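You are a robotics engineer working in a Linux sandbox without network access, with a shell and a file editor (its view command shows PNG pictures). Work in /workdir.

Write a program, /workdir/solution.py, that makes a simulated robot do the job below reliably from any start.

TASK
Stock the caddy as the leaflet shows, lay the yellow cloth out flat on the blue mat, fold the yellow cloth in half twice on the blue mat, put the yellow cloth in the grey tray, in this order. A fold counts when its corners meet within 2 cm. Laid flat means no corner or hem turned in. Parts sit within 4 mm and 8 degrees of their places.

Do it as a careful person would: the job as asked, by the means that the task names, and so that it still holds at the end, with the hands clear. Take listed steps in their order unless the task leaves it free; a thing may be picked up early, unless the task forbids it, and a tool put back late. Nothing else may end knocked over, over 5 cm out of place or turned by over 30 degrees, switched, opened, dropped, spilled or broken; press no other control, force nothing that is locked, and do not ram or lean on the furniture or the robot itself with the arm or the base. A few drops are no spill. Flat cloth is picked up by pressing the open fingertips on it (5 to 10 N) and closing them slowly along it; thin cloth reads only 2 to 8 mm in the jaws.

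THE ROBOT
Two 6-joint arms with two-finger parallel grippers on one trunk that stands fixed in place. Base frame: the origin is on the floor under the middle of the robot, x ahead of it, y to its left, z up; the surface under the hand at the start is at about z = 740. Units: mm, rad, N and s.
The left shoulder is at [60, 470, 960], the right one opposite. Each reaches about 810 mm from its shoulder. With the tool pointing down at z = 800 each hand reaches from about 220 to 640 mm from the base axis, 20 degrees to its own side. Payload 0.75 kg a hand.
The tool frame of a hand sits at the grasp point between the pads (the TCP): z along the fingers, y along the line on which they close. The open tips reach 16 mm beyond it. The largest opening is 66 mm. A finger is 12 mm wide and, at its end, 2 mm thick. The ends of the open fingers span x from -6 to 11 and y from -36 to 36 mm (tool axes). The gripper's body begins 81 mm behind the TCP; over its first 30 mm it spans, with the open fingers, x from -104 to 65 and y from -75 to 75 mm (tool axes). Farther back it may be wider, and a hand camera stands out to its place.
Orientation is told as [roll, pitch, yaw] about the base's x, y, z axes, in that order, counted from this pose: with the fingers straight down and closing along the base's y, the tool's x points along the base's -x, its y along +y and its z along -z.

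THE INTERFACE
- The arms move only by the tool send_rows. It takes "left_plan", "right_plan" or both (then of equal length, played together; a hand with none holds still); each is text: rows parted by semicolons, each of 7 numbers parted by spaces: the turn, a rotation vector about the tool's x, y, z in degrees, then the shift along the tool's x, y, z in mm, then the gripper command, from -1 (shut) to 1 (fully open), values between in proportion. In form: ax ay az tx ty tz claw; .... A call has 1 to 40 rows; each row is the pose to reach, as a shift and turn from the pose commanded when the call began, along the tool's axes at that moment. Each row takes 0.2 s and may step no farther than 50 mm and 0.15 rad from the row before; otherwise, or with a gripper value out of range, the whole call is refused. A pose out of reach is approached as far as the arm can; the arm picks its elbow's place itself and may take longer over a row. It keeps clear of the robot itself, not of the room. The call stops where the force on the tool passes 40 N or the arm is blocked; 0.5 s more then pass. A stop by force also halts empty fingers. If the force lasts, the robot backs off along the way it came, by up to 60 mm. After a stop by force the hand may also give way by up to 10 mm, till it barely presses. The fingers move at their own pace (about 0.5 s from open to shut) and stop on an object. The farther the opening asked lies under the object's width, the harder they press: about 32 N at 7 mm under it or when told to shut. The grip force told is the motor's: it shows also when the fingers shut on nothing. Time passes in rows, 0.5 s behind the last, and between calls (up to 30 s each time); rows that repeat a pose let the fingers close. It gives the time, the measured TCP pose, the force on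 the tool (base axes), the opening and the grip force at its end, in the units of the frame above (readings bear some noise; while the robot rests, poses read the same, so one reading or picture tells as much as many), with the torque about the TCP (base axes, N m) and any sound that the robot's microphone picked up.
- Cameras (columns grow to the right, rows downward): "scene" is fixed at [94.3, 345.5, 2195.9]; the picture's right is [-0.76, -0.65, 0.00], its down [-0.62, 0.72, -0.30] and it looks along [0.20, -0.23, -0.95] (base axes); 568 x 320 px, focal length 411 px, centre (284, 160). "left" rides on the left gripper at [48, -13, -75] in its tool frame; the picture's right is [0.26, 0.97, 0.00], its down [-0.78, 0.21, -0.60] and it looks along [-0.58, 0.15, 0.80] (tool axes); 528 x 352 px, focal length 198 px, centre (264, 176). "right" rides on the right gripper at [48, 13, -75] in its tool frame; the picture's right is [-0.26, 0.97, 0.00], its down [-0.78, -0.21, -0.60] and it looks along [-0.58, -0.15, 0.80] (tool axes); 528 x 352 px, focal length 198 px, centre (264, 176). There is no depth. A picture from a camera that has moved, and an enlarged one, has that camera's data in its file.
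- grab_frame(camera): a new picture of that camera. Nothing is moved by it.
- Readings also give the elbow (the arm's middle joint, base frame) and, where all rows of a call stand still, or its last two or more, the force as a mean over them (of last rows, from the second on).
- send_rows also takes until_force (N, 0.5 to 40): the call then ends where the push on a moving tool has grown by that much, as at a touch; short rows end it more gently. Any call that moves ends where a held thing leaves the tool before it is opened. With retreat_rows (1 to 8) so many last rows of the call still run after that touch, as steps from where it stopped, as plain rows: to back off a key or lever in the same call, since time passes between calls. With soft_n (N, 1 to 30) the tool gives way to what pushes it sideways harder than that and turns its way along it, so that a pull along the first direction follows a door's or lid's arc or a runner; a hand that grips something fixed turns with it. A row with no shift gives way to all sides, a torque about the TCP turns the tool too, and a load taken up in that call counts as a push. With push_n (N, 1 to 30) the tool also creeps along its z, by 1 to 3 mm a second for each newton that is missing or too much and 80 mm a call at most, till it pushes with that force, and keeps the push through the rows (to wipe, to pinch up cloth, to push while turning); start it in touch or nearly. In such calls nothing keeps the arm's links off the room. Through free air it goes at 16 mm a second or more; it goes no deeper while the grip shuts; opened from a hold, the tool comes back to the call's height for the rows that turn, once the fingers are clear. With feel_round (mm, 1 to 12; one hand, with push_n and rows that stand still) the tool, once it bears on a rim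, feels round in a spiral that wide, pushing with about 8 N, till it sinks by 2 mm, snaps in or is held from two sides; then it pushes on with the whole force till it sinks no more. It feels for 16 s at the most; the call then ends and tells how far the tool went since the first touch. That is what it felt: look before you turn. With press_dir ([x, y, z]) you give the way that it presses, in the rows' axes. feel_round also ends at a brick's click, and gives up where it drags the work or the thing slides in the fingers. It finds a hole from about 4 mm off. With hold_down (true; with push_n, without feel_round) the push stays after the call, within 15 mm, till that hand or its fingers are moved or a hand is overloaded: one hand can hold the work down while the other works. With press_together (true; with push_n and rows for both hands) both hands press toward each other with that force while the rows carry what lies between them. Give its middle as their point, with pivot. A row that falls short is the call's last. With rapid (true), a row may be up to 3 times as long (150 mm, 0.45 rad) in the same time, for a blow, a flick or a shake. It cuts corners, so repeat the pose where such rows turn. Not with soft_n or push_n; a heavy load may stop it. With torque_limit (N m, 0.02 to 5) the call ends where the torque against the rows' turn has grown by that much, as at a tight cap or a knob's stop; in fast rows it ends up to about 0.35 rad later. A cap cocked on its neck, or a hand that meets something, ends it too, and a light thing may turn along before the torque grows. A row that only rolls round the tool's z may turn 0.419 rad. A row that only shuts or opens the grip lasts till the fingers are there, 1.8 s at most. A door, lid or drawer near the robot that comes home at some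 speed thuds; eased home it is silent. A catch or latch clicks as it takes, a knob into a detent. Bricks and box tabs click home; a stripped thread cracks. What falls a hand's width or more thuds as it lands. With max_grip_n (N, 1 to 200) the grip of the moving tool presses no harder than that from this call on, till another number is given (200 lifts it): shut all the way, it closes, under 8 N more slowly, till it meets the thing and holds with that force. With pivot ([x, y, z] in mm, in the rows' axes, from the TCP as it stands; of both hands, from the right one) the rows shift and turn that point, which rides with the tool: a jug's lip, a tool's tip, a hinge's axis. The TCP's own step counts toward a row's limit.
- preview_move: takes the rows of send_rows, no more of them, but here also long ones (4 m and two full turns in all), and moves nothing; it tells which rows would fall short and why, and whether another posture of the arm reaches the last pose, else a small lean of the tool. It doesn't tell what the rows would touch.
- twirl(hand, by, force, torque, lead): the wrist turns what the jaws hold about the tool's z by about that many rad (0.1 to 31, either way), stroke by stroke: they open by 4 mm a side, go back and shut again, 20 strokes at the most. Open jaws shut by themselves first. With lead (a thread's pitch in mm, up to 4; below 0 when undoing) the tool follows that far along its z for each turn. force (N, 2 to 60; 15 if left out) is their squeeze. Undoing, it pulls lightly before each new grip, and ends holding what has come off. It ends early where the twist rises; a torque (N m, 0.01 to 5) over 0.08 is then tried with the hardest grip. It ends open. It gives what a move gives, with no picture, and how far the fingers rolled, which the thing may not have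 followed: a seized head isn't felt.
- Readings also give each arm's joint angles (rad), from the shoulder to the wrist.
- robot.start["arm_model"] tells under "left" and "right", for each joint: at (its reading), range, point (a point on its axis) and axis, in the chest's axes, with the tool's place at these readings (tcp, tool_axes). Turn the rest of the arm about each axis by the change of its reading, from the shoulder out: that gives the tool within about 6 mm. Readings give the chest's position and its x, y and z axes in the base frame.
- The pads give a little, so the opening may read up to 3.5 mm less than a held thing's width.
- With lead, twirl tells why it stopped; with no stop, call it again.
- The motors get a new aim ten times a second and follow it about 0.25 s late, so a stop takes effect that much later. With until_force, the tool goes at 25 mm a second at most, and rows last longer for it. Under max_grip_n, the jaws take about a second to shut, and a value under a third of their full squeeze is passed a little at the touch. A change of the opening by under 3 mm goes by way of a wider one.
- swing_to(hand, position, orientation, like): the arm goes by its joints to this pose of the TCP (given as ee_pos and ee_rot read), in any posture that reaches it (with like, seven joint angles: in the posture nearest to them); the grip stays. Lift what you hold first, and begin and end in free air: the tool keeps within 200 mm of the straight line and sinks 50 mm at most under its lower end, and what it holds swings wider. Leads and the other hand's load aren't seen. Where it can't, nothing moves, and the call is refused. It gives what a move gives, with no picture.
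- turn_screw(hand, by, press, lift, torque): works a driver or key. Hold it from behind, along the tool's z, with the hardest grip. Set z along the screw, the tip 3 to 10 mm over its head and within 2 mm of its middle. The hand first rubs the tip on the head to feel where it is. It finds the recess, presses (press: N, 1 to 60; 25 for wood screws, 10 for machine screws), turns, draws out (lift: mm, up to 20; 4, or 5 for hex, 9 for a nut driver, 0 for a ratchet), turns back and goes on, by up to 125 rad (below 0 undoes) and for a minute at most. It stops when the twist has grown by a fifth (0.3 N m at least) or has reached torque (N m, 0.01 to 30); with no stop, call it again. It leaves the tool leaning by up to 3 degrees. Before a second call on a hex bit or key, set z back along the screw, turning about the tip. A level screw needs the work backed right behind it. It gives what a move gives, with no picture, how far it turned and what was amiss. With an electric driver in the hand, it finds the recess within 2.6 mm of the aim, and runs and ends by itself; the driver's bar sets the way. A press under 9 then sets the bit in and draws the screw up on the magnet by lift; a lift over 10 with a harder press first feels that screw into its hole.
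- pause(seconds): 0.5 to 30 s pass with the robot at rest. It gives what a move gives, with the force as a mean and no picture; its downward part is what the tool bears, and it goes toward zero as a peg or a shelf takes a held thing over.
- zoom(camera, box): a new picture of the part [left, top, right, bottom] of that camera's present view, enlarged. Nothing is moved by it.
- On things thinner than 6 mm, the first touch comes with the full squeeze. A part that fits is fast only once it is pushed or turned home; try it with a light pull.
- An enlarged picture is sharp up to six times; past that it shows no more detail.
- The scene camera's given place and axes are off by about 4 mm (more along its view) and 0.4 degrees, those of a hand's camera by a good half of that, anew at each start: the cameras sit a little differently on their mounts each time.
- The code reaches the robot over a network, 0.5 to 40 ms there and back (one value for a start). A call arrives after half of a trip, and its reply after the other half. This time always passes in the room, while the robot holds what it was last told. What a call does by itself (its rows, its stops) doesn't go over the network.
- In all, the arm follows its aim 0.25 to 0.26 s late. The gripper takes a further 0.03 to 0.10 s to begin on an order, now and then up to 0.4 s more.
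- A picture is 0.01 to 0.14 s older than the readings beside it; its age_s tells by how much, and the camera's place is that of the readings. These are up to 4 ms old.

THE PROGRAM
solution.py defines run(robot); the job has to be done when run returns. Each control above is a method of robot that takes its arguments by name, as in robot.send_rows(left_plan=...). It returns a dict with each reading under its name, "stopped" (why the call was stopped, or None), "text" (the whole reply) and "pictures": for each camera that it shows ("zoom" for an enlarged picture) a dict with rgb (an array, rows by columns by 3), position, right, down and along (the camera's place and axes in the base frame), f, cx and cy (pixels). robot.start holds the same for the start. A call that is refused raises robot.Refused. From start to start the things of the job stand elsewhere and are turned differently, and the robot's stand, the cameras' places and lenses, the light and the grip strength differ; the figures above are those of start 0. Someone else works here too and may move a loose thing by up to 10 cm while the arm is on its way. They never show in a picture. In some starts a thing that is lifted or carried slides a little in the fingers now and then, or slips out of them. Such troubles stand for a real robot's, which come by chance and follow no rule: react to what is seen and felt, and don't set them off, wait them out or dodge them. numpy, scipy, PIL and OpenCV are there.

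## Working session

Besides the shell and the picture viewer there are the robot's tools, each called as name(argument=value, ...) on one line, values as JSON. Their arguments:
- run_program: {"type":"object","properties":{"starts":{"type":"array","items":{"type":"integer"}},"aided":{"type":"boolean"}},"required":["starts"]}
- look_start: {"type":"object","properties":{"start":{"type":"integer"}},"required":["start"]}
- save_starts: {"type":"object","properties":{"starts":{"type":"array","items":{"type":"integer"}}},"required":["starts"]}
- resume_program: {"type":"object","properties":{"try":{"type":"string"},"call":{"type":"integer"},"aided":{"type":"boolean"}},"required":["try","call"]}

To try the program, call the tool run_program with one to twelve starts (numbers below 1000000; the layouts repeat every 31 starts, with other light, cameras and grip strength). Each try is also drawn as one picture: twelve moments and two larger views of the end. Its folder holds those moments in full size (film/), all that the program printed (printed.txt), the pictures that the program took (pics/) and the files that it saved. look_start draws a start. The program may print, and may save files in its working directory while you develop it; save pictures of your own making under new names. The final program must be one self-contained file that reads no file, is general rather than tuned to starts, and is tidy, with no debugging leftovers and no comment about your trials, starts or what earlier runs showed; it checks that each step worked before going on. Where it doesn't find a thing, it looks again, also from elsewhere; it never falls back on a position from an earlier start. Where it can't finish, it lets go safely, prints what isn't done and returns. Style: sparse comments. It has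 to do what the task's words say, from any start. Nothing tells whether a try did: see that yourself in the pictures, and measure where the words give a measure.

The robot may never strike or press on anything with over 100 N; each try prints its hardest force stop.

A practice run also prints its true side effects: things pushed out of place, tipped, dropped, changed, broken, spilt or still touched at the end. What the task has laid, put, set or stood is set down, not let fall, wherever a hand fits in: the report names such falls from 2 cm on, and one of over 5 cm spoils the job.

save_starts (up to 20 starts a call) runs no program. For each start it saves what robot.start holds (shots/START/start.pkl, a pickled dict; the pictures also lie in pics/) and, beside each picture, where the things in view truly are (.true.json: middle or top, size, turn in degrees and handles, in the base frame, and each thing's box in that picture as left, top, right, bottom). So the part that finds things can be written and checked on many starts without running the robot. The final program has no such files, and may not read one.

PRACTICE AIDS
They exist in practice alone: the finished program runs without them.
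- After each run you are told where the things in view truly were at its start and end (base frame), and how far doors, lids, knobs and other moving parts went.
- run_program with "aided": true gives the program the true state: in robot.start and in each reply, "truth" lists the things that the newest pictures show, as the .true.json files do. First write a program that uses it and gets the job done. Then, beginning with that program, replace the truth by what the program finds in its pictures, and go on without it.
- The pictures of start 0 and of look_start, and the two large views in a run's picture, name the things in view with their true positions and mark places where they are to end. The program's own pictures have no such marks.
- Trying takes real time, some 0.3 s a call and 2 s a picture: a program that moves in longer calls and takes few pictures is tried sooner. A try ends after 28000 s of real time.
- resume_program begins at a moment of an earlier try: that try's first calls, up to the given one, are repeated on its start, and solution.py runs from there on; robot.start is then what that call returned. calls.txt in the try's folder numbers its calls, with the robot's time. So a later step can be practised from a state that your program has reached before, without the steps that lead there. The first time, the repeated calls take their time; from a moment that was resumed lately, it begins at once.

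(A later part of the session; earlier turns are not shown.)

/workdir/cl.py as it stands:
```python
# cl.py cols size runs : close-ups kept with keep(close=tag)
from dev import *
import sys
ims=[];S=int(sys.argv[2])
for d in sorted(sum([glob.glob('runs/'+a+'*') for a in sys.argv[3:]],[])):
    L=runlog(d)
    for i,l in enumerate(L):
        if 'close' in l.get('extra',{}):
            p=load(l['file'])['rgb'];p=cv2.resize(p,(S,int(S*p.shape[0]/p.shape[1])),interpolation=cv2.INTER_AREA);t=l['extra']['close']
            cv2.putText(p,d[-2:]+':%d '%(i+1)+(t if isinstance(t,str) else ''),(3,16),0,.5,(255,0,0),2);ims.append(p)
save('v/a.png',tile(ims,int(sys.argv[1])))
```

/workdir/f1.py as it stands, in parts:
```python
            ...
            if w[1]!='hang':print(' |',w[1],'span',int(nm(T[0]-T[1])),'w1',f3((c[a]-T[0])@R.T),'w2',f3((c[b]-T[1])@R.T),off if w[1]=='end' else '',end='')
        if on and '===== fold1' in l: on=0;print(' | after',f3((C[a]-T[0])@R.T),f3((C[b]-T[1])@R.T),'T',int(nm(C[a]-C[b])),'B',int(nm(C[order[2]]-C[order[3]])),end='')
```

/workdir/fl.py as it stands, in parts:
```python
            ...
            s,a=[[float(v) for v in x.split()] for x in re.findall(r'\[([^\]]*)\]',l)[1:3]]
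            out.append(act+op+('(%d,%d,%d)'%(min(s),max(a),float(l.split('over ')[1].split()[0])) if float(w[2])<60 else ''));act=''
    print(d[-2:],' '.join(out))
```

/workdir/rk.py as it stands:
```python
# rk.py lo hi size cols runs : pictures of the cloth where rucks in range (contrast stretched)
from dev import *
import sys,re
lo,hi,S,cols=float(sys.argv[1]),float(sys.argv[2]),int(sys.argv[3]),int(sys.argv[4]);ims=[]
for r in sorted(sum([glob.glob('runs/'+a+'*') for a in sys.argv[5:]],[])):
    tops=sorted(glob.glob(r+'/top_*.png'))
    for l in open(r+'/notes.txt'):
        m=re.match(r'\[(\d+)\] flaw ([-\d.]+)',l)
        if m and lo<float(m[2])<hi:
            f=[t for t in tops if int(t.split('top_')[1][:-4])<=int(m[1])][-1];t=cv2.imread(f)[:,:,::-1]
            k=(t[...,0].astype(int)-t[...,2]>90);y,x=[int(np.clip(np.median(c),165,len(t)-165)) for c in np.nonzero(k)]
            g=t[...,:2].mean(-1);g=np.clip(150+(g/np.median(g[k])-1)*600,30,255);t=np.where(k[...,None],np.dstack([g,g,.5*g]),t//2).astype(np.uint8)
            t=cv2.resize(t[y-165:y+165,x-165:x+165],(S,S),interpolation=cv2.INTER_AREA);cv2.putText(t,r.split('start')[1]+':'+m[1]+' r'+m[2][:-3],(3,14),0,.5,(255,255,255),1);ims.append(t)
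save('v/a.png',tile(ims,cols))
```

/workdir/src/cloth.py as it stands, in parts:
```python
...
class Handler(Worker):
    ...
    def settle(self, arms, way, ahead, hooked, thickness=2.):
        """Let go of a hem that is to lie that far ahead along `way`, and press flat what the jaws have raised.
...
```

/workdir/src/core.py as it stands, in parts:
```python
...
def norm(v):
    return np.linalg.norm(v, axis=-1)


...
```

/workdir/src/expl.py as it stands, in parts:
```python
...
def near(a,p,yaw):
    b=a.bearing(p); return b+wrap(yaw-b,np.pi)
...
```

run_program(starts=[76,77,78,79,80,81,95,96,97,98,99,100], aided=true)

```text
start 76: the program ran to its end; ended at 693 s after 431 calls; force stops 0; side effects: none; picture: runs/089_start76/film.png
truly, at the start (base frame, mm): cleaning caddy middle [335.0, 417.0, 757.0], turned 80.0 degrees; alcohol dispenser middle [383.0, 232.0, 789.0], turned -150.0 degrees; flux remover can middle [557.0, 330.0, 802.0], turned -53.0 degrees; lacquer bottle middle [452.0, 410.0, 786.0], turned -99.0 degrees; swab tube middle [566.0, 34.0, 794.0], turned 178.0 degrees; flux bottle middle [463.0, 266.0, 790.0], turned -80.0 degrees; solder tube middle [603.0, 207.0, 780.0], turned -58.0 degrees; yellow cloth middle [613.0, -384.0, 758.0], its own corners [[575.0, -414.0, 741.0], [633.0, -459.0, 743.0], [700.0, -308.0, 741.0], [555.0, -353.0, 746.0]], 27% lying open; blue mat top [425.0, -40.0, 742.0], turned -90.0 degrees; clean tray top [358.0, -375.0, 744.0], turned -90.0 degrees; grey tray middle [358.0, -375.0, 750.0], turned -90.0 degrees
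truly, at the end (base frame, mm): cleaning caddy middle [335.0, 417.0, 757.0], turned 80.0 degrees; alcohol dispenser middle [299.0, 362.0, 794.0], turned -137.0 degrees; flux remover can middle [309.0, 429.0, 807.0], turned 13.0 degrees; swab tube middle [360.0, 352.0, 797.0], turned 53.0 degrees; yellow cloth middle [334.0, -373.0, 748.0], its own corners [[401.0, -318.0, 752.0], [402.0, -310.0, 745.0], [400.0, -305.0, 747.0], [392.0, -321.0, 760.0]], 25% lying open; blue mat top [425.0, -40.0, 742.0], turned -90.0 degrees; clean tray top [358.0, -375.0, 744.0], turned -90.0 degrees

start 77: the program ran to its end; ended at 16 s after 8 calls; force stops 0; side effects: none; picture: runs/089_start77/film.png
truly, at the start (base frame, mm): cleaning caddy middle [358.0, 317.0, 757.0], turned -68.0 degrees; alcohol dispenser middle [390.0, 488.0, 789.0], turned 31.0 degrees; flux remover can middle [523.0, 178.0, 804.0], turned -161.0 degrees; lacquer bottle middle [506.0, 268.0, 786.0], turned -18.0 degrees; swab tube middle [640.0, 334.0, 792.0], turned -123.0 degrees; flux bottle middle [454.0, 598.0, 790.0], turned 30.0 degrees; solder tube middle [484.0, 328.0, 780.0], turned -32.0 degrees; yellow cloth middle [599.0, -329.0, 757.0], its own corners [[559.0, -355.0, 740.0], [624.0, -394.0, 754.0], [691.0, -233.0, 741.0], [550.0, -306.0, 744.0]], 22% lying open; blue mat top [425.0, 10.0, 742.0], turned -90.0 degrees; clean tray top [358.0, -325.0, 744.0], turned -90.0 degrees; grey tray middle [358.0, -325.0, 750.0], turned -90.0 degrees
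truly, at the end (base frame, mm): cleaning caddy middle [358.0, 317.0, 757.0], turned -68.0 degrees; alcohol dispenser middle [390.0, 488.0, 789.0], turned 31.0 degrees; flux remover can middle [523.0, 178.0, 804.0], turned -161.0 degrees; swab tube middle [640.0, 334.0, 792.0], turned -123.0 degrees; flux bottle middle [454.0, 598.0, 790.0], turned 30.0 degrees; yellow cloth middle [599.0, -329.0, 757.0], its own corners [[559.0, -355.0, 740.0], [624.0, -394.0, 754.0], [691.0, -233.0, 741.0], [550.0, -306.0, 744.0]], 22% lying open; blue mat top [425.0, 10.0, 742.0], turned -90.0 degrees; clean tray top [358.0, -325.0, 744.0], turned -90.0 degrees; grey tray middle [358.0, -325.0, 750.0], turned -90.0 degrees
Refused: it found no way there; nothing moved

start 78: the program ran to its end; ended at 585 s after 373 calls; force stops 0; side effects: none; picture: runs/089_start78/film.png
truly, at the start (base frame, mm): cleaning caddy middle [317.0, 251.0, 757.0], turned -75.0 degrees; alcohol dispenser middle [565.0, 259.0, 789.0], turned 25.0 degrees; flux remover can middle [462.0, 382.0, 802.0], turned -111.0 degrees; lacquer bottle middle [647.0, 182.0, 786.0], turned -179.0 degrees; swab tube middle [506.0, 176.0, 792.0], turned -67.0 degrees; flux bottle middle [435.0, 220.0, 790.0], turned 11.0 degrees; solder tube middle [576.0, 348.0, 780.0], turned 5.0 degrees; yellow cloth middle [633.0, -447.0, 753.0], its own corners [[576.0, -455.0, 740.0], [606.0, -524.0, 748.0], [757.0, -414.0, 741.0], [594.0, -411.0, 744.0]], 27% lying open; blue mat top [425.0, -90.0, 742.0], turned -90.0 degrees; clean tray top [358.0, -425.0, 744.0], turned -90.0 degrees; grey tray middle [358.0, -425.0, 750.0], turned -90.0 degrees
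truly, at the end (base frame, mm): cleaning caddy middle [318.0, 250.0, 757.0], turned -75.0 degrees; alcohol dispenser middle [327.0, 315.0, 794.0], turned 18.0 degrees; flux remover can middle [348.0, 251.0, 807.0], turned -151.0 degrees; lacquer bottle middle [364.0, 193.0, 791.0], turned -76.0 degrees; swab tube middle [268.0, 299.0, 797.0], turned -44.0 degrees; flux bottle middle [287.0, 234.0, 795.0], turned 29.0 degrees; solder tube middle [302.0, 176.0, 785.0], turned 28.0 degrees; yellow cloth middle [366.0, -426.0, 748.0], its own corners [[429.0, -358.0, 745.0], [407.0, -380.0, 759.0], [433.0, -362.0, 756.0], [431.0, -358.0, 746.0]], 25% lying open; blue mat top [425.0, -90.0, 742.0], turned -90.0 degrees; clean tray top [358.0, -425.0, 744.0], turned -90.0 degrees; grey tray middle [358.0, -425.0, 750.0], turned -90.0 degrees

start 79: the program ran to its end; ended at 572 s after 363 calls; force stops 0; side effects: none; picture: runs/089_start79/film.png
truly, at the start (base frame, mm): cleaning caddy middle [357.0, 138.0, 758.0], turned -87.0 degrees; alcohol dispenser middle [517.0, 249.0, 789.0], turned 45.0 degrees; flux remover can middle [506.0, 18.0, 804.0], turned -148.0 degrees; lacquer bottle middle [538.0, 156.0, 786.0], turned 132.0 degrees; swab tube middle [593.0, 377.0, 792.0], turned -51.0 degrees; flux bottle middle [653.0, 171.0, 790.0], turned 33.0 degrees; solder tube middle [446.0, 397.0, 780.0], turned -171.0 degrees; yellow cloth middle [620.0, -470.0, 755.0], its own corners [[562.0, -480.0, 741.0], [601.0, -548.0, 754.0], [741.0, -442.0, 741.0], [598.0, -422.0, 741.0]], 26% lying open; blue mat top [425.0, -90.0, 742.0], turned -90.0 degrees; clean tray top [358.0, -425.0, 744.0], turned -90.0 degrees; grey tray middle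 [358.0, -425.0, 750.0], turned -90.0 degrees
truly, at the end (base frame, mm): cleaning caddy middle [358.0, 137.0, 759.0], turned -87.0 degrees; alcohol dispenser middle [381.0, 199.0, 795.0], turned 30.0 degrees; flux remover can middle [387.0, 132.0, 809.0], turned -175.0 degrees; lacquer bottle middle [389.0, 73.0, 793.0], turned -107.0 degrees; swab tube middle [318.0, 195.0, 798.0], turned -60.0 degrees; flux bottle middle [324.0, 129.0, 797.0], turned 100.0 degrees; solder tube middle [327.0, 69.0, 788.0], turned -164.0 degrees; yellow cloth middle [359.0, -416.0, 749.0], its own corners [[434.0, -353.0, 745.0], [431.0, -371.0, 760.0], [435.0, -354.0, 745.0], [414.0, -350.0, 746.0]], 25% lying open; blue mat top [425.0, -90.0, 742.0], turned -90.0 degrees; clean tray top [358.0, -425.0, 744.0], turned -90.0 degrees; grey tray middle [358.0, -425.0, 750.0], turned -90.0 degrees

start 80: the program ran to its end; ended at 193 s after 178 calls; force stops 0; side effects: none; picture: runs/089_start80/film.png
truly, at the start (base frame, mm): cleaning caddy middle [408.0, 450.0, 757.0], turned -71.0 degrees; alcohol dispenser middle [630.0, 523.0, 789.0], turned -150.0 degrees; flux remover can middle [704.0, 309.0, 802.0], turned -93.0 degrees; lacquer bottle middle [317.0, 261.0, 786.0], turned 11.0 degrees; swab tube middle [417.0, 99.0, 794.0], turned -24.0 degrees; flux bottle middle [531.0, 101.0, 792.0], turned -18.0 degrees; solder tube middle [769.0, 362.0, 780.0], turned -66.0 degrees; yellow cloth middle [599.0, -358.0, 756.0], its own corners [[551.0, -399.0, 740.0], [622.0, -437.0, 750.0], [680.0, -252.0, 741.0], [541.0, -348.0, 746.0]], 27% lying open; blue mat top [425.0, 10.0, 742.0], turned -90.0 degrees; clean tray top [358.0, -325.0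, 744.0], turned -90.0 degrees; grey tray middle [358.0, -325.0, 750.0], turned -90.0 degrees; leaflet middle [739.0, 44.0, 873.0], turned -89.0 degrees
truly, at the end (base frame, mm): cleaning caddy middle [410.0, 449.0, 757.0], turned -71.0 degrees; alcohol dispenser middle [415.0, 514.0, 794.0], turned -147.0 degrees; flux remover can middle [439.0, 453.0, 807.0], turned -125.0 degrees; lacquer bottle middle [458.0, 396.0, 791.0], turned 157.0 degrees; swab tube middle [355.0, 493.0, 797.0], turned 27.0 degrees; flux bottle middle [380.0, 430.0, 795.0], turned 43.0 degrees; solder tube middle [769.0, 362.0, 780.0], turned -66.0 degrees; yellow cloth middle [599.0, -358.0, 756.0], its own corners [[551.0, -399.0, 740.0], [622.0, -437.0, 750.0], [680.0, -252.0, 741.0], [541.0, -348.0, 746.0]], 27% lying open; blue mat top [425.0, 10.0, 742.0], turned -90.0 degrees; clean tray top [358.0, -325.0, 744.0], turned -90.0 degrees; grey tray middle [358.0, -325.0, 750.0], turned -90.0 degrees
<run_path>.Failed: the hand cannot get at the solder tube

start 81: the program ran to its end; ended at 680 s after 411 calls; force stops 1, the hardest at 48 N; side effects: none; picture: runs/089_start81/film.png
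truly, at the start (base frame, mm): cleaning caddy middle [357.0, 193.0, 758.0], turned -90.0 degrees; alcohol dispenser middle [500.0, 233.0, 789.0], turned 21.0 degrees; flux remover can middle [635.0, 296.0, 802.0], turned -80.0 degrees; lacquer bottle middle [515.0, 157.0, 786.0], turned -180.0 degrees; swab tube middle [470.0, 350.0, 792.0], turned -146.0 degrees; flux bottle middle [602.0, 183.0, 790.0], turned -152.0 degrees; solder tube middle [331.0, 401.0, 780.0], turned 126.0 degrees; yellow cloth middle [579.0, -457.0, 755.0], its own corners [[561.0, -506.0, 741.0], [599.0, -540.0, 755.0], [650.0, -356.0, 741.0], [531.0, -438.0, 741.0]], 26% lying open; blue mat top [425.0, -90.0, 742.0], turned -90.0 degrees; clean tray top [358.0, -425.0, 744.0], turned -90.0 degrees; grey tray middle [358.0, -425.0, 750.0], turned -90.0 degrees
truly, at the end (base frame, mm): cleaning caddy middle [357.0, 193.0, 758.0], turned -90.0 degrees; alcohol dispenser middle [382.0, 253.0, 794.0], turned 30.0 degrees; flux remover can middle [386.0, 187.0, 809.0], turned -134.0 degrees; lacquer bottle middle [385.0, 128.0, 793.0], turned -57.0 degrees; swab tube middle [320.0, 253.0, 797.0], turned -155.0 degrees; flux bottle middle [322.0, 186.0, 796.0], turned -111.0 degrees; solder tube middle [322.0, 127.0, 787.0], turned 147.0 degrees; yellow cloth middle [360.0, -423.0, 748.0], its own corners [[425.0, -348.0, 745.0], [424.0, -371.0, 755.0], [426.0, -355.0, 745.0], [417.0, -345.0, 747.0]], 26% lying open; blue mat top [425.0, -90.0, 742.0], turned -90.0 degrees; clean tray top [358.0, -425.0, 744.0], turned -90.0 degrees; grey tray middle [358.0, -425.0, 750.0], turned -90.0 degrees

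start 95: the program ran to its end; ended at 671 s after 424 calls; force stops 0; side effects: none; picture: runs/089_start95/film.png
truly, at the start (base frame, mm): cleaning caddy middle [329.0, 331.0, 757.0], turned 68.0 degrees; alcohol dispenser middle [696.0, 247.0, 789.0], turned 134.0 degrees; flux remover can middle [594.0, 375.0, 802.0], turned 178.0 degrees; lacquer bottle middle [501.0, 251.0, 786.0], turned 137.0 degrees; swab tube middle [398.0, 54.0, 794.0], turned 54.0 degrees; flux bottle middle [547.0, 146.0, 790.0], turned -110.0 degrees; solder tube middle [556.0, -46.0, 782.0], turned -19.0 degrees; yellow cloth middle [630.0, -455.0, 755.0], its own corners [[589.0, -497.0, 740.0], [644.0, -541.0, 755.0], [694.0, -354.0, 741.0], [585.0, -426.0, 741.0]], 25% lying open; blue mat top [425.0, -90.0, 742.0], turned -90.0 degrees; clean tray top [358.0, -425.0, 744.0], turned -90.0 degrees; grey tray middle [358.0, -425.0, 750.0], turned -90.0 degrees
truly, at the end (base frame, mm): cleaning caddy middle [330.0, 331.0, 757.0], turned 67.0 degrees; alcohol dispenser middle [283.0, 285.0, 794.0], turned 39.0 degrees; flux remover can middle [307.0, 348.0, 807.0], turned 102.0 degrees; lacquer bottle middle [330.0, 403.0, 791.0], turned 50.0 degrees; swab tube middle [341.0, 260.0, 797.0], turned 69.0 degrees; flux bottle middle [366.0, 324.0, 795.0], turned 108.0 degrees; solder tube middle [388.0, 379.0, 785.0], turned -32.0 degrees; yellow cloth middle [367.0, -428.0, 749.0], its own corners [[417.0, -367.0, 772.0], [432.0, -364.0, 753.0], [413.0, -359.0, 746.0], [410.0, -373.0, 754.0]], 25% lying open; blue mat top [425.0, -90.0, 742.0], turned -90.0 degrees; clean tray top [358.0, -425.0, 744.0], turned -90.0 degrees; grey tray middle [358.0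, -425.0, 750.0], turned -90.0 degrees

start 96: the program ran to its end; ended at 623 s after 407 calls; force stops 0; side effects: none; picture: runs/089_start96/film.png
truly, at the start (base frame, mm): cleaning caddy middle [363.0, 351.0, 757.0], turned -80.0 degrees; alcohol dispenser middle [622.0, 277.0, 789.0], turned -150.0 degrees; flux remover can middle [510.0, 383.0, 802.0], turned -119.0 degrees; lacquer bottle middle [603.0, 381.0, 786.0], turned 161.0 degrees; swab tube middle [482.0, 142.0, 794.0], turned 99.0 degrees; flux bottle middle [541.0, 144.0, 792.0], turned -13.0 degrees; solder tube middle [509.0, 77.0, 782.0], turned 125.0 degrees; yellow cloth middle [604.0, -382.0, 755.0], its own corners [[565.0, -408.0, 741.0], [613.0, -458.0, 752.0], [699.0, -316.0, 741.0], [566.0, -328.0, 741.0]], 25% lying open; blue mat top [425.0, 10.0, 742.0], turned -90.0 degrees; clean tray top [358.0, -325.0, 744.0], turned -90.0 degrees; grey tray middle [358.0, -325.0, 750.0], turned -90.0 degrees
truly, at the end (base frame, mm): cleaning caddy middle [363.0, 351.0, 757.0], turned -80.0 degrees; alcohol dispenser middle [378.0, 413.0, 794.0], turned -142.0 degrees; flux remover can middle [392.0, 349.0, 807.0], turned -159.0 degrees; lacquer bottle middle [403.0, 291.0, 791.0], turned -97.0 degrees; swab tube middle [317.0, 403.0, 797.0], turned 123.0 degrees; flux bottle middle [330.0, 337.0, 795.0], turned 29.0 degrees; solder tube middle [341.0, 279.0, 785.0], turned 162.0 degrees; yellow cloth middle [358.0, -332.0, 749.0], its own corners [[430.0, -266.0, 757.0], [419.0, -269.0, 746.0], [420.0, -272.0, 745.0], [426.0, -279.0, 755.0]], 26% lying open; blue mat top [425.0, 10.0, 742.0], turned -90.0 degrees; clean tray top [358.0, -325.0, 744.0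], turned -90.0 degrees; grey tray middle [358.0, -325.0, 750.0], turned -90.0 degrees

start 97: the program ran to its end; ended at 555 s after 360 calls; force stops 0; side effects: none; picture: runs/089_start97/film.png
truly, at the start (base frame, mm): cleaning caddy middle [374.0, 337.0, 757.0], turned 165.0 degrees; alcohol dispenser middle [565.0, 371.0, 789.0], turned 138.0 degrees; flux remover can middle [499.0, 73.0, 804.0], turned -145.0 degrees; lacquer bottle middle [665.0, 427.0, 786.0], turned 6.0 degrees; swab tube middle [592.0, 122.0, 794.0], turned 33.0 degrees; flux bottle middle [512.0, 468.0, 790.0], turned 99.0 degrees; solder tube middle [377.0, 516.0, 780.0], turned 145.0 degrees; yellow cloth middle [623.0, -309.0, 756.0], its own corners [[560.0, -326.0, 740.0], [611.0, -393.0, 744.0], [731.0, -256.0, 741.0], [582.0, -265.0, 744.0]], 27% lying open; blue mat top [425.0, 10.0, 742.0], turned -90.0 degrees; clean tray top [358.0, -325.0, 744.0], turned -90.0 degrees; grey tray middle [358.0, -325.0, 750.0], turned -90.0 degrees
truly, at the end (base frame, mm): cleaning caddy middle [376.0, 336.0, 757.0], turned 165.0 degrees; alcohol dispenser middle [428.0, 295.0, 794.0], turned 122.0 degrees; flux remover can middle [361.0, 311.0, 807.0], turned -131.0 degrees; lacquer bottle middle [304.0, 326.0, 791.0], turned -7.0 degrees; swab tube middle [444.0, 356.0, 797.0], turned -10.0 degrees; flux bottle middle [379.0, 372.0, 795.0], turned -9.0 degrees; solder tube middle [322.0, 388.0, 785.0], turned 119.0 degrees; yellow cloth middle [366.0, -329.0, 748.0], its own corners [[433.0, -260.0, 748.0], [428.0, -254.0, 751.0], [435.0, -289.0, 764.0], [430.0, -265.0, 745.0]], 26% lying open; blue mat top [425.0, 10.0, 742.0], turned -90.0 degrees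; clean tray top [358.0, -325.0, 744.0], turned -90.0 degrees

start 98: the program ran to its end; ended at 703 s after 430 calls; force stops 0; side effects: none; picture: runs/089_start98/film.png
truly, at the start (base frame, mm): cleaning caddy middle [367.0, 436.0, 757.0], turned 53.0 degrees; alcohol dispenser middle [705.0, 298.0, 789.0], turned 33.0 degrees; flux remover can middle [502.0, 53.0, 804.0], turned 62.0 degrees; lacquer bottle middle [544.0, 485.0, 786.0], turned -158.0 degrees; swab tube middle [477.0, 256.0, 792.0], turned -101.0 degrees; flux bottle middle [316.0, 139.0, 792.0], turned 50.0 degrees; solder tube middle [364.0, 266.0, 780.0], turned 18.0 degrees; yellow cloth middle [591.0, -340.0, 755.0], its own corners [[544.0, -354.0, 741.0], [600.0, -425.0, 754.0], [704.0, -302.0, 741.0], [555.0, -281.0, 741.0]], 26% lying open; blue mat top [425.0, 10.0, 742.0], turned -90.0 degrees; clean tray top [358.0, -325.0, 744.0], turned -90.0 degrees; grey tray middle [358.0, -325.0, 750.0], turned -90.0 degrees
truly, at the end (base frame, mm): cleaning caddy middle [367.0, 436.0, 757.0], turned 53.0 degrees; alcohol dispenser middle [310.0, 404.0, 794.0], turned -42.0 degrees; flux remover can middle [349.0, 459.0, 807.0], turned 178.0 degrees; swab tube middle [361.0, 365.0, 797.0], turned -93.0 degrees; flux bottle middle [400.0, 421.0, 795.0], turned 79.0 degrees; solder tube middle [435.0, 467.0, 785.0], turned 7.0 degrees; yellow cloth middle [356.0, -318.0, 748.0], its own corners [[412.0, -243.0, 767.0], [396.0, -263.0, 753.0], [418.0, -243.0, 749.0], [406.0, -259.0, 765.0]], 26% lying open; blue mat top [425.0, 10.0, 742.0], turned -90.0 degrees; clean tray top [358.0, -325.0, 744.0], turned -90.0 degrees; grey tray middle [358.0, -325.0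, 750.0], turned -90.0 degrees

start 99: the program ran to its end; ended at 630 s after 410 calls; force stops 0; side effects: none; picture: runs/089_start99/film.png
truly, at the start (base frame, mm): cleaning caddy middle [384.0, 315.0, 757.0], turned 178.0 degrees; alcohol dispenser middle [609.0, 276.0, 789.0], turned 121.0 degrees; flux remover can middle [727.0, 336.0, 802.0], turned -114.0 degrees; lacquer bottle middle [476.0, 53.0, 788.0], turned 116.0 degrees; swab tube middle [520.0, 231.0, 792.0], turned 147.0 degrees; flux bottle middle [282.0, 458.0, 790.0], turned -61.0 degrees; solder tube middle [268.0, 64.0, 782.0], turned -11.0 degrees; yellow cloth middle [624.0, -412.0, 756.0], its own corners [[578.0, -443.0, 741.0], [622.0, -503.0, 754.0], [723.0, -363.0, 741.0], [593.0, -348.0, 741.0]], 31% lying open; blue mat top [425.0, -40.0, 742.0], turned -90.0 degrees; clean tray top [358.0, -375.0, 744.0], turned -90.0 degrees; grey tray middle [358.0, -375.0, 750.0], turned -90.0 degrees
truly, at the end (base frame, mm): cleaning caddy middle [384.0, 315.0, 757.0], turned 178.0 degrees; alcohol dispenser middle [443.0, 286.0, 794.0], turned 105.0 degrees; flux remover can middle [375.0, 287.0, 807.0], turned -72.0 degrees; lacquer bottle middle [317.0, 291.0, 791.0], turned 138.0 degrees; swab tube middle [445.0, 349.0, 797.0], turned 97.0 degrees; flux bottle middle [378.0, 350.0, 795.0], turned 27.0 degrees; solder tube middle [319.0, 352.0, 785.0], turned 39.0 degrees; yellow cloth middle [359.0, -379.0, 748.0], its own corners [[442.0, -340.0, 760.0], [405.0, -302.0, 745.0], [397.0, -297.0, 753.0], [408.0, -327.0, 755.0]], 28% lying open; blue mat top [425.0, -40.0, 742.0], turned -90.0 degrees; clean tray top [358.0, -375.0, 744.0], turned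 -90.0 degrees

start 100: the program ran to its end; ended at 221 s after 181 calls; force stops 0; side effects: none; picture: runs/089_start100/film.png
truly, at the start (base frame, mm): cleaning caddy middle [359.0, 316.0, 757.0], turned -87.0 degrees; alcohol dispenser middle [547.0, 471.0, 789.0], turned -64.0 degrees; flux remover can middle [554.0, 378.0, 802.0], turned -152.0 degrees; lacquer bottle middle [420.0, 73.0, 788.0], turned 95.0 degrees; swab tube middle [459.0, 458.0, 792.0], turned 124.0 degrees; flux bottle middle [657.0, 245.0, 790.0], turned -150.0 degrees; solder tube middle [531.0, 150.0, 782.0], turned 100.0 degrees; yellow cloth middle [631.0, -414.0, 756.0], its own corners [[585.0, -442.0, 741.0], [670.0, -465.0, 741.0], [722.0, -345.0, 741.0], [572.0, -383.0, 743.0]], 27% lying open; blue mat top [475.0, -40.0, 742.0], turned -90.0 degrees; clean tray top [408.0, -375.0, 744.0], turned -90.0 degrees; grey tray middle [408.0, -375.0, 750.0], turned -90.0 degrees
truly, at the end (base frame, mm): cleaning caddy middle [342.0, 341.0, 757.0], turned -85.0 degrees; alcohol dispenser middle [361.0, 404.0, 794.0], turned -33.0 degrees; flux remover can middle [391.0, 297.0, 795.0], turned -154.0 degrees; lacquer bottle middle [420.0, 73.0, 788.0], turned 95.0 degrees; swab tube middle [459.0, 458.0, 792.0], turned 124.0 degrees; flux bottle middle [657.0, 245.0, 790.0], turned -150.0 degrees; solder tube middle [531.0, 150.0, 782.0], turned 100.0 degrees; yellow cloth middle [631.0, -414.0, 756.0], its own corners [[585.0, -442.0, 741.0], [670.0, -465.0, 741.0], [722.0, -345.0, 741.0], [572.0, -383.0, 743.0]], 27% lying open; blue mat top [475.0, -40.0, 742.0], turned -90.0 degrees; clean tray top [408.0, -375.0, 744.0], turned -90.0 degrees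; grey tray middle [408.0, -375.0, 750.0], turned -90.0 degrees
<run_path>.Failed: the flux remover can was not found
```

```bash
cd /workdir
cat > dg.py <<'E'
# dg.py NNN [f|1|2]: digest
import sys,glob,re,numpy as np
def ops(r):
    o=''
    for l in open(r+'/notes.txt'):
        l=re.sub(r'^\[\d+\] ','',l)
        if l.startswith('flaw'):
            v=[float(x) for x in re.findall(r'-?[\d.]+',l)]
            if v[0]<70: o+=' r%d[%s]'%(v[0],' '.join('%d'%x for x in v[5:9]))
        elif l.startswith('DO'): o+=' '+l.split()[1]
        elif l.startswith(('MISSED','PUT','STOPPED')): o+=' '+'_'.join(l.split()[:2-(l[0]!='P')])
        elif l.startswith('====='):
            t=l.split()[1]
            if t=='flatten': o+=' >';continue
            v=[float(x) for x in re.findall(r'-?[\d.]+',l.split('3d')[1])]
            o+=' |%s'%t+('' if t=='flat' else ' %d/%d'%((max(v[:4]),max(v[4:8])) if t!='fold1' else (sorted(v[:4])[1],sorted(v[4:8])[1])))
    return o
for r in sorted(glob.glob('runs/%s*'%sys.argv[1])):
    if 'f' in sys.argv[2]: print(r.split('start')[1],ops(r))
    N=[re.sub(r'^\[\d+\] ','',l) for l in open(r+'/notes.txt')]
    for fold in '12':
        if fold not in sys.argv[2]: continue
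        for e in [i for i,l in enumerate(N) if l.startswith('===== fold'+fold)]:
            b=max(i for i in range(e) if N[i].startswith('====='));S=[(l.split(' tips')[0],np.array(eval(l.split('tips')[1].split('C')[0])),np.array(eval(l.split(' C ')[1]))) for l in N[b:e] if ' tips ' in l]
            E=[k for k,s in enumerate(S) if s[0]=='end']
            if not E: continue
            t,C=S[E[0]][1:];U=S[0]
            if fold=='1':
                held=[np.linalg.norm(U[2]-p,axis=1).argmin() for p in U[1]];low=sorted(set(range(4))-set(held),key=lambda k:C[k,0])
                print(r.split('start')[1],'F1 tip',[(t[j]-C[low[j]])[:2].tolist() for j in (0,1)],*[' '.join('%d,%d,%d'%(*(s[2][held[j]]-s[2][low[j]])[:2],s[2][held[j],2]-742) for j in (0,1))+' >' for s in S[E[0]+1:]],'Bz',S[-1][2][low,2]-742)
            else:
                o=np.argsort(U[2][:,0]);near,far=sorted(o[:2]),sorted(o[2:])
                f1=max(i for i in range(b) if N[i].startswith('up tips') and not N[i+1].startswith('gaps'));l=N[f1];T=[np.linalg.norm(np.array(eval(l.split(' C ')[1]))-p,axis=1).argmin() for p in eval(l.split('tips')[1].split('C')[0])]
                near.sort(key=lambda k:k not in T);far.sort(key=lambda k:k in T);K=[far[1]]+near
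                print(r.split('start')[1],'F2 tip',(t[1]-C[far[0]])[:2],'drag',(C-U[2])[far[0],:2],*[' '.join('%d,%d,%d'%(*(s[2][k]-s[2][far[0]])[:2],s[2][k,2]-742) for k in K[s is not S[-1]:])+' >' for s in S[E[0]+1:]])
E
python3 dg.py 089 f; python3 dg.py 089 1;  python3 dg.py 089 2; grep -h -E 'layers|\] in ' runs/089*/notes.txt | cut -c6- | tr '\n' ';'; python3 cl.py 6 300 089
```

```text
100 
76  > tipn chordn hemn r14[19 8 5 5] hemF PUT_DOWN r1[10 13 3 0] hem PUT_DOWN r-2[10 1 7 9] stroke r-1[7 1 5 2] |flat PUT_DOWN |fold1 9/6 PUT_BACK PUT_DOWN |fold2 280/280 MISSED |fold2 270/270 PUT_DOWN |fold2 21/16 |tray 22/18
77 
78  > tipn chordn hemn r13[4 2 4 10] hem PUT_DOWN r-1[10 1 3 7] stroke r0[4 1 3 5] |flat PUT_DOWN |fold1 19/19 PUT_DOWN |fold2 27/27 |tray 34/32
79  > tipn chordn hemn r3[0 4 4 8] hemF PUT_DOWN r1[4 8 4 6] stroke r0[3 5 4 6] |flat PUT_DOWN |fold1 19/19 PUT_DOWN |fold2 23/23 |tray 24/21
80 
81  > tipn chordn chordn hemn r32[12 12 9 1] hemF STOPPED PUT_DOWN r20[10 0 0 2] hemF PUT_DOWN r0[3 7 3 7] |flat PUT_DOWN |fold1 16/10 PUT_DOWN |fold2 18/15 |tray 25/23
95  > tipn chordn hemn r40[8 5 3 7] hem PUT_DOWN r32[8 4 4 2] hemF PUT_DOWN r0[12 4 2 14] stroke r-1[7 4 2 3] |flat PUT_DOWN |fold1 21/21 PUT_DOWN |fold2 26/11 |tray 24/20
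96  > tipn hemn hemn r19[1 3 3 5] hem PUT_DOWN r0[3 2 2 7] |flat PUT_DOWN |fold1 5/4 PUT_BACK PUT_DOWN |fold2 278/278 PUT_BACK PUT_DOWN |fold2 275/275 PUT_DOWN |fold2 14/12 |tray 16/14
97  > tipn chordn hemn r44[2 1 13 14] hemF PUT_DOWN r2[4 2 8 5] stroke r2[3 3 3 7] |flat PUT_DOWN |fold1 9/8 PUT_DOWN |fold2 23/18 |tray 38/36
98  > tipn chordn hemn r63[2 5 1 14] hemn r18[20 10 5 0] hem PUT_DOWN r10[18 6 2 2] hem PUT_DOWN r10[17 6 8 2] stroke r11[4 6 6 2] |flat PUT_DOWN |fold1 33/31 PUT_BACK PUT_DOWN |fold2 280/280 PUT_DOWN |fold2 29/29 |tray 30/30
99  > tipn chordn MISSED hemn r28[14 2 12 12] hemF PUT_DOWN r0[5 2 10 8] stroke r0[5 3 5 5] |flat PUT_DOWN |fold1 25/25 PUT_DOWN |fold2 31/31 |tray 55/53
76 F1 tip [[25, 23], [-17, 27]] 4,13,4 4,5,11 > 5,2,3 4,4,9 > 5,2,2 4,5,9 > Bz [1 2]
78 F1 tip [[13, 6], [-22, 27]] -12,-16,20 -1,9,6 > -16,-10,8 -4,-1,2 > -16,-10,5 -4,-3,3 > Bz [1 3]
79 F1 tip [[28, 28], [-27, 28]] 6,7,19 -5,22,6 > 6,5,17 -2,18,4 > 7,4,15 -2,19,3 > Bz [1 4]
81 F1 tip [[30, 29], [-17, 27]] 8,9,14 5,8,10 > 8,8,14 5,8,10 > 8,5,14 5,9,8 > Bz [1 1]
95 F1 tip [[26, 25], [-14, 12]] 15,9,2 10,1,19 > 16,12,2 9,3,7 > 16,13,2 6,8,1 > Bz [1 1]
96 F1 tip [[27, 26], [-22, 29]] 1,3,8 3,11,4 > 0,4,7 1,6,6 > 0,4,4 1,3,6 > Bz [4 2]
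97 F1 tip [[27, 24], [-12, 23]] 4,3,10 2,-6,9 > 4,1,6 2,-7,6 > 4,2,4 3,-7,6 > Bz [2 1]
98 F1 tip [[24, 26], [-29, 31]] 6,1,4 -16,23,24 > 6,1,5 -15,24,22 > 3,-5,4 -17,26,13 > Bz [1 2]
99 F1 tip [[27, 18], [-24, 13]] 18,10,3 2,9,16 > 20,12,2 3,18,12 > 21,13,2 3,20,12 > Bz [1 1]
76 F2 tip [-51  15] drag [1 1] -10,10,14 -8,1,8 > -10,9,15 -4,1,8 > 7,5,2 -8,9,16 -3,2,8 >
78 F2 tip [-39  20] drag [5 1] -8,-7,19 -22,20,12 > -7,-6,18 -21,19,13 > -3,-3,1 -2,-8,12 -13,17,15 >
79 F2 tip [-41   6] drag [17 11] 3,-2,1 -11,-2,17 > 5,-3,1 -10,-3,15 > -3,19,1 5,-3,1 -10,-3,15 >
81 F2 tip [-34  11] drag [12  5] -2,-1,1 -21,3,16 > -1,-2,1 -21,3,16 > 6,10,5 -1,-2,1 -14,-4,11 >
95 F2 tip [-32  14] drag [1 0] -10,14,13 1,2,31 > -8,11,10 -2,4,31 > 7,9,1 -4,7,9 1,-1,27 >
96 F2 tip [-44   6] drag [5 1] 8,-6,12 1,2,12 > 8,-6,12 1,1,13 > 3,3,1 11,-6,9 2,-1,13 >
97 F2 tip [-28  18] drag [1 1] 15,1,8 -9,3,26 > 15,0,7 -6,0,22 > 5,-6,3 16,0,6 -2,0,20 >
98 F2 tip [-40  22] drag [0 0] -2,5,22 -19,14,21 > 0,4,18 -9,12,19 > -18,23,6 2,3,14 -6,10,17 >
99 F2 tip [-38   9] drag [1 0] -24,-2,10 -18,-22,21 > -21,1,6 -16,-19,19 > 8,13,10 -21,2,5 -15,-21,16 >
 layers 2.00 180 180 224; layers 2.00 0 161 225; in -5.84 [-26.51   3.78]; layers 2.90 0 186 224; in -27.87 [ 4.95 -2.92]; layers 2.80 0 160 226; in -30.28 [0.5 3.2]; layers 1.80 0 166 225; in -28.20 [2.28 1.98]; layers 3.30 0 182 224; in -27.65 [ 4.58 -1.23]; layers 7.00 183 183 224; layers 8.30 0 167 224; layers 2.60 0 176 224; in -23.17 [-3.69 -9.14]; layers 2.60 0 183 225; in -25.18 [ 7.14 -3.92]; layers 8.70 0 124 224; layers 2.50 0 145 224; in -24.58 [-4.21  6.52]; layers 2.10 0 166 225; in -19.82 [ 1.72 -5.78];
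```

View /workdir/v/a.png

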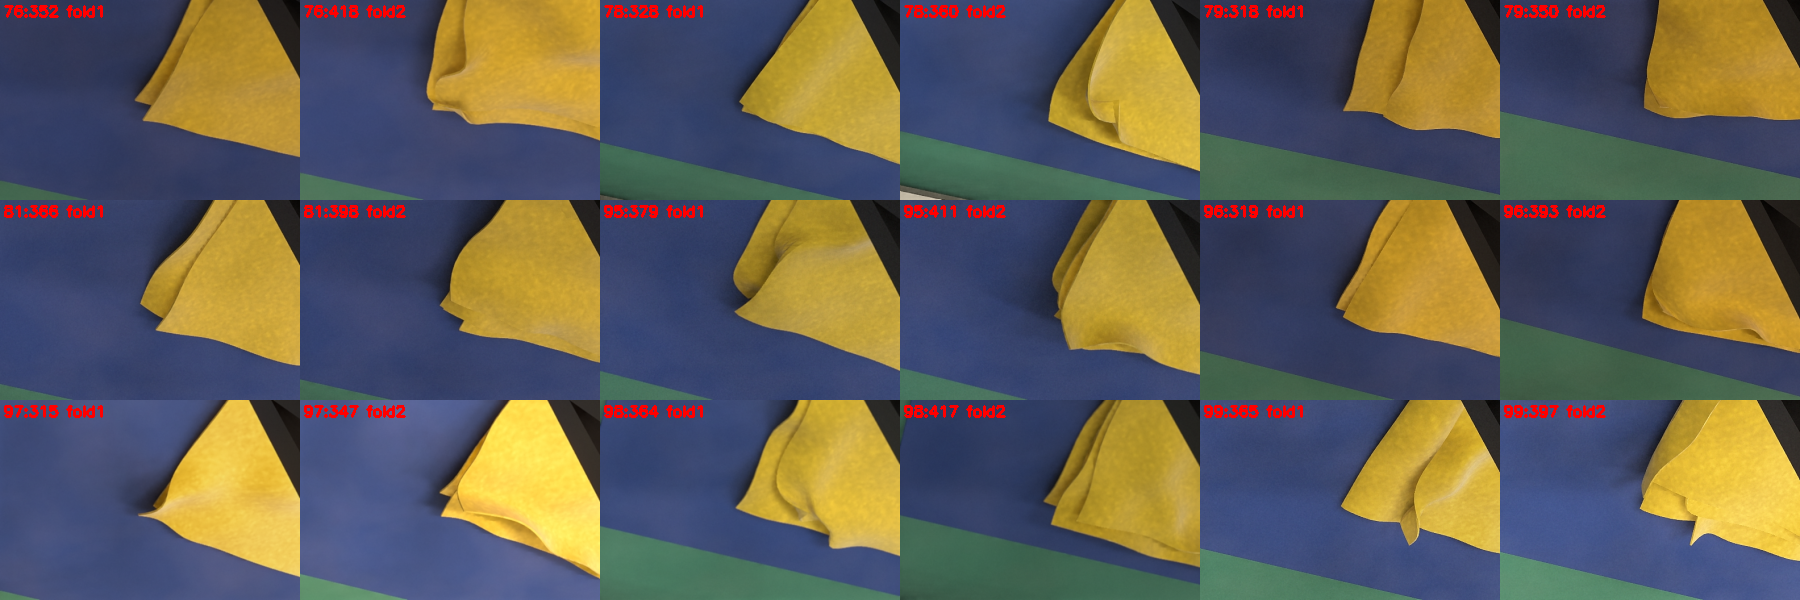

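```bash
cd /workdir && cat > g1.py <<'E'
import sys,glob,re,numpy as np
def S(l): return np.array(eval(l.split('tips')[1].split('C')[0])),np.array(eval(l.split(' C ')[1]))
for r in sorted(glob.glob('runs/%s*'%sys.argv[1])):
    N=[re.sub(r'^\[\d+\] ','',l) for l in open(r+'/notes.txt')]
    U=[i for i,l in enumerate(N) if l.startswith('up tips')]
    if not U: continue
    i=U[0];t,C=S(N[i]);h=[np.linalg.norm(C-p,axis=1).argmin() for p in t]
    e=[j for j in range(i,len(N)) if N[j].startswith('end tips')][0];te,Ce=S(N[e]);g=[l for l in N[:i] if l.startswith('nipped')][-1].split(']')[0][8:]
    tl,Cl=S([l for l in N[e:] if l.startswith('let go')][0]);z0=re.findall(r'\[\s*(-?\d+)\s+(-?\d+)\s+(\d+)\]',[l for l in N[:i] if l.startswith('cloth')][-1])
    hist=[]
    for j in range(i):
        if N[j].startswith('DO hem'): op=N[j].split()[1][3:] or 'N'
        if N[j].startswith('let go'): a,b=S(N[j]);hist.append(op+''.join(str(np.linalg.norm(b-p,axis=1).argmin()) for p in a))
    print(r.split('start')[1],hist,'held',[int(k) for k in h],'z0',[int(z0[k][2])-742 for k in h],'gap',g,'up',(C[h]-t).tolist(),'end',(Ce[h]-te).tolist(),'go',(Cl[h]-te).tolist())
    print('      tray',*[l.split(' tips')[0]+str((S(l)[1]-S(l)[1][S(N[U[-1]])[1][:,2].argmin()]).tolist()).replace(' ','') for l in N[U[-1]:] if ' tips ' in l])
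E
python3 g1.py 089
```

```text
76 ['F12', 'N32'] held [3, 2] z0 [1, 9] gap 2.3, 8.2 up [[1, 21, -3], [1, -18, 15]] end [[-18, 0, -5], [15, 8, 18]] go [[-21, -17, -20], [22, -21, -14]]
      tray up[[-3,1,7],[0,0,0],[7,4,1],[-9,8,15]] gate[[-5,-4,7],[0,0,0],[-1,8,2],[-13,-6,14]] laid[[-1,-8,7],[0,0,0],[-2,6,2],[-10,-11,15]]
78 ['N10'] held [2, 3] z0 [1, 1] gap 4.2, 2.7 up [[5, 26, 6], [2, -17, -1]] end [[-25, 4, 6], [16, 8, 5]] go [[-24, -22, -8], [21, -20, -17]]
      tray up[[0,0,0],[-14,17,14],[2,-7,11],[0,-2,0]] gate[[0,0,0],[-23,-16,14],[5,-3,12],[1,-2,0]] laid[[0,0,0],[-22,-23,14],[4,-4,12],[2,0,0]]
79 ['F03'] held [0, 3] z0 [12, 1] gap 7.2, 2.4 up [[-5, 27, 8], [-1, -13, -1]] end [[-27, 0, 10], [13, 6, 5]] go [[-22, -23, -6], [21, -9, -21]]
      tray up[[0,0,0],[-16,0,14],[-4,3,0],[-7,22,0]] gate[[0,0,0],[-9,-15,15],[-3,-1,0],[-21,7,1]] laid[[0,0,0],[-3,-18,15],[1,0,0],[-20,4,1]]
81 ['F10', 'F10'] held [2, 3] z0 [10, 1] gap 2.0, 1.6 up [[1, 19, 3], [-4, -20, 15]] end [[-20, 0, 4], [21, 5, 16]] go [[-22, -20, -13], [21, -20, -16]]
      tray up[[0,0,0],[-15,-5,10],[-2,-3,0],[4,10,3]] gate[[0,0,0],[-6,-18,12],[2,-3,0],[-8,7,4]] laid[[0,0,0],[-2,-24,10],[1,-8,0],[-8,2,3]]
95 ['N12', 'F01'] held [3, 2] z0 [1, 2] gap 1.8, 2.0 up [[1, 5, -2], [3, -21, -1]] end [[-4, 0, -4], [22, 9, 11]] go [[-11, -18, -25], [25, -11, -6]]
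      tray up[[1,1,27],[0,0,0],[8,11,0],[-4,8,9]] gate[[-5,-1,26],[0,0,0],[-11,9,0],[-13,-5,9]] laid[[-16,-3,21],[0,0,0],[-19,6,-4],[-23,-8,3]]
96 ['N32'] held [0, 1] z0 [1, 1] gap 1.9, 1.9 up [[-1, 29, 2], [2, -18, -3]] end [[-28, -6, 1], [24, 5, 4]] go [[-26, -25, -18], [24, -18, -21]]
      tray up[[10,-9,8],[0,0,0],[-5,-3,0],[0,-4,12]] gate[[11,4,11],[0,0,0],[1,-5,0],[3,-5,11]] laid[[11,3,11],[0,0,0],[1,-3,-1],[7,-10,10]]
97 ['F10'] held [1, 0] z0 [1, 8] gap 2.1, 1.9 up [[3, 16, 8], [0, -12, 22]] end [[-14, 2, 5], [0, 0, 24]] go [[-24, -22, -15], [13, -32, -18]]
      tray up[[6,-5,3],[16,2,5],[-1,1,19],[0,0,0]] gate[[6,5,2],[2,14,6],[-4,-11,19],[0,0,0]] laid[[4,6,3],[-2,12,6],[5,-24,19],[0,0,0]]
98 ['N01', 'N01'] held [0, 1] z0 [6, 4] gap 3.2, 4.8 up [[-1, 21, -2], [-2, -16, 11]] end [[-19, -4, -3], [8, 7, 19]] go [[-18, -26, -20], [13, -9, -1]]
      tray up[[1,3,13],[-20,21,4],[0,0,0],[-7,9,16]] gate[[-4,2,14],[-30,-6,4],[0,0,0],[-18,-10,16]] laid[[-6,-1,19],[-22,-21,4],[0,0,0],[-12,-17,16]]
99 ['F01'] held [3, 2] z0 [1, 8] gap 8.7, 1.7 up [[-5, 11, 3], [2, -16, 18]] end [[-4, -1, -12], [7, 3, 21]] go [[-9, -10, -22], [26, -5, -8]]
      tray up[[-16,-30,8],[0,0,0],[9,14,8],[-20,2,5]] gate[[29,-32,9],[0,0,0],[-9,12,8],[-7,-21,3]] laid[[43,-40,13],[0,0,0],[-8,5,8],[2,-25,10]]
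```

```bash
cd /workdir
grep -E 'search (leaf|sold|blue)|best sold' runs/089_start80/notes.txt | cut -c1-150; grep -h -E 'best sold|search leaf' runs/*start18/notes.txt | head -5; echo; sed -n '/== flux remover/,$p' runs/089_start100/notes.txt | cut -c1-170 | head -48
```

```text
[4] search blue mat [404. -10.] -10.00 0.45 279
[7] search blue mat [452.  14.] 0.00 0.69 888
[23] search leaflet [736.  48.] -0.00 0.80 3681
[23] search solder tube [773. 365.] 0.00 0.82 185
[178] best solder tube -inf
[17] search leaflet [736.  40.] -0.00 0.91 3343
[17] search leaflet [736.  32.] -0.00 0.91 3195
[162] best solder tube 6.90
[173] best solder tube 12.61
[182] best solder tube 11.93

[47] == flux remover can 66.10
[47] best flux remover can 15.00
[51] fit flux remover can left 105 / 114 rms 0.69 y 1.27 d [-0.34 -0.33  0.11 -0.01  0.07 -0.  ]
[53] down [-0.91 -0.09  0.65] [ 1.3 -0.3  1.8]
[54] down [ 0.23 -0.34 -0.62] [1.4 0.  1.8]
[56] closed 41.00
[58] fit flux remover can left 54 / 74 rms 1.00 y 1.64 d [ 0.81 -1.59  0.41 -0.83 -2.49 -0.  ]
[58] hold [ 0.81 -1.59  0.41] [-0.83 -2.5  -0.  ] 41.20
[58] best flux remover can 13.95
[60] fit flux remover can left 47 / 74 rms 0.84 y 1.97 d [-1.58  0.7  -0.33  0.47  1.06 -0.  ]
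[60] hold [-1.59  0.71 -0.25] [ 0.47  1.07 -0.  ] 41.20
[61] fit caddy left 99 / 112 rms 0.19 y 0.20 d [-0.06  0.04  0.06  0.05  0.01 -0.03]
[62] lower 46.00 [ 3.96 -4.61 50.89] [-0.73  0.35] [ 1.  -2.9 12.6] [ 0.66  1.    1.   -1.   -1.    1.  ]
[63] fit flux remover can left 44 / 75 rms 0.83 y 2.59 d [-2.25 -0.26 -0.5  -0.21  1.73 -0.  ]
[63] hold [-2.26 -0.26 -0.45] [-0.21  1.74  0.01] 41.20
[64] fit caddy left 85 / 103 rms 0.23 y 0.55 d [-0.15  0.09 -0.2   0.03  0.02  0.04]
[65] lower 39.00 [  5.83 -10.98  48.5 ] [-1.6   1.37] [ 3.6 -7.1 21.4] [ 1.    0.26  1.   -1.   -1.    1.  ]
[66] lower 35.00 [ 4.42 -9.4  43.74] [-1.75  1.22] [ 1.  -7.5 28.6] [ 1.    1.    1.    1.   -1.   -0.58]
[67] lower 31.50 [ 2.77 -2.44 34.33] [-0.77  0.09] [ 0.4 -7.3 27.5] [ 1.    1.    1.    1.   -0.32 -1.  ]
[68] lower 21.00 [ 2.01 -2.53 22.83] [-0.42  0.33] [ 1.8 -7.7 27.3] [ 1.    1.    1.   -0.85 -1.   -1.  ]
[69] lower -2 [-2.92  3.01 -7.17] [ 0.56 -0.55] [ 5.6 -5.   8.1] [ 1.    1.    1.    0.09 -1.   -1.  ]
[73] fit caddy left 0 / 105 rms 0 y 0.00 d [0. 0. 0. 0. 0. 0.]
[74] search caddy [338. 338.] -85.00 1.30 625
[74] fit caddy left 85 / 119 rms 0.21 y 1.18 d [-6.6   1.9   0.14  0.01 -0.06  0.52]
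[74] fit caddy scene 172 / 220 rms 0.18 y 0.44 d [ 0.03 -0.03 -0.    0.06 -0.01  0.03]
[74] best flux remover can 15.00
[78] fit flux remover can left 2 / 47 rms 0.18 y 2.79 d [-21.09   0.81  -0.02  -0.    -0.01   0.  ]
[83] search flux remover can [377. 356.] 0.00 0.37 359
[83] fit flux remover can scene 27 / 75 rms 0.55 y 1.61 d [ 6.67  8.87  0.01  0.    0.01 -0.  ]
[90] search flux remover can [374. 353.] 0.00 0.44 653
[90] fit flux remover can scene 18 / 75 rms 0.60 y 1.19 d [-1.52 -8.07 -0.    0.   -0.   -0.  ]
[90] fit flux remover can left 14 / 31 rms 0.82 y 1.99 d [ -1.39 -13.76  -0.01   0.01  -0.01   0.  ]
[90] fit flux remover can left 9 / 76 rms 0.81 y 0.66 d [ 0.31 -0.44  0.03 -0.01  0.01 -0.  ]
[90] fit flux remover can scene 21 / 74 rms 0.81 y 1.49 d [-0.4   0.91 -0.03 -0.   -0.02 -0.  ]
[90] best flux remover can 13.95
[94] fit flux remover can left 37 / 70 rms 0.89 y 1.98 d [-4.39  4.34 -0.05 -0.01 -0.   -0.  ]
[96] down [-1.08  0.04 -0.58] [ 1.5 -0.6  3. ]
[97] down [-0.58 -1.19  0.26] [0.2 0.6 2.1]
[99] closed 28.10
[101] best flux remover can 13.43
[105] fit flux remover can left 18 / 73 rms 1.38 y 0.79 d [-1.15  2.06 -0.01  0.    0.01  0.  ]
[110] search flux remover can [374. 347.] 0.00 0.41 374
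[110] fit flux remover can scene 23 / 74 rms 0.72 y 0.83 d [-2.32 -5.22 -0.    0.01  0.   -0.  ]
[117] search flux remover can [374. 356.] 0.00 0.49 643
[117] fit flux remover can scene 30 / 75 rms 0.46 y 1.11 d [ 6.32  4.31  0.    0.    0.01 -0.  ]
[117] fit flux remover can left 13 / 22 rms 0.67 y 1.75 d [-9.69 -7.19 -0.   -0.01  0.01 -0.  ]
[117] fit flux remover can left 6 / 49 rms 0.61 y 0.42 d [ 0.18 -0.07 -0.01  0.    0.01 -0.  ]
[117] fit flux remover can scene 15 / 75 rms 0.80 y 0.75 d [-0.25  0.34 -0.03 -0.01 -0.01  0.  ]
```

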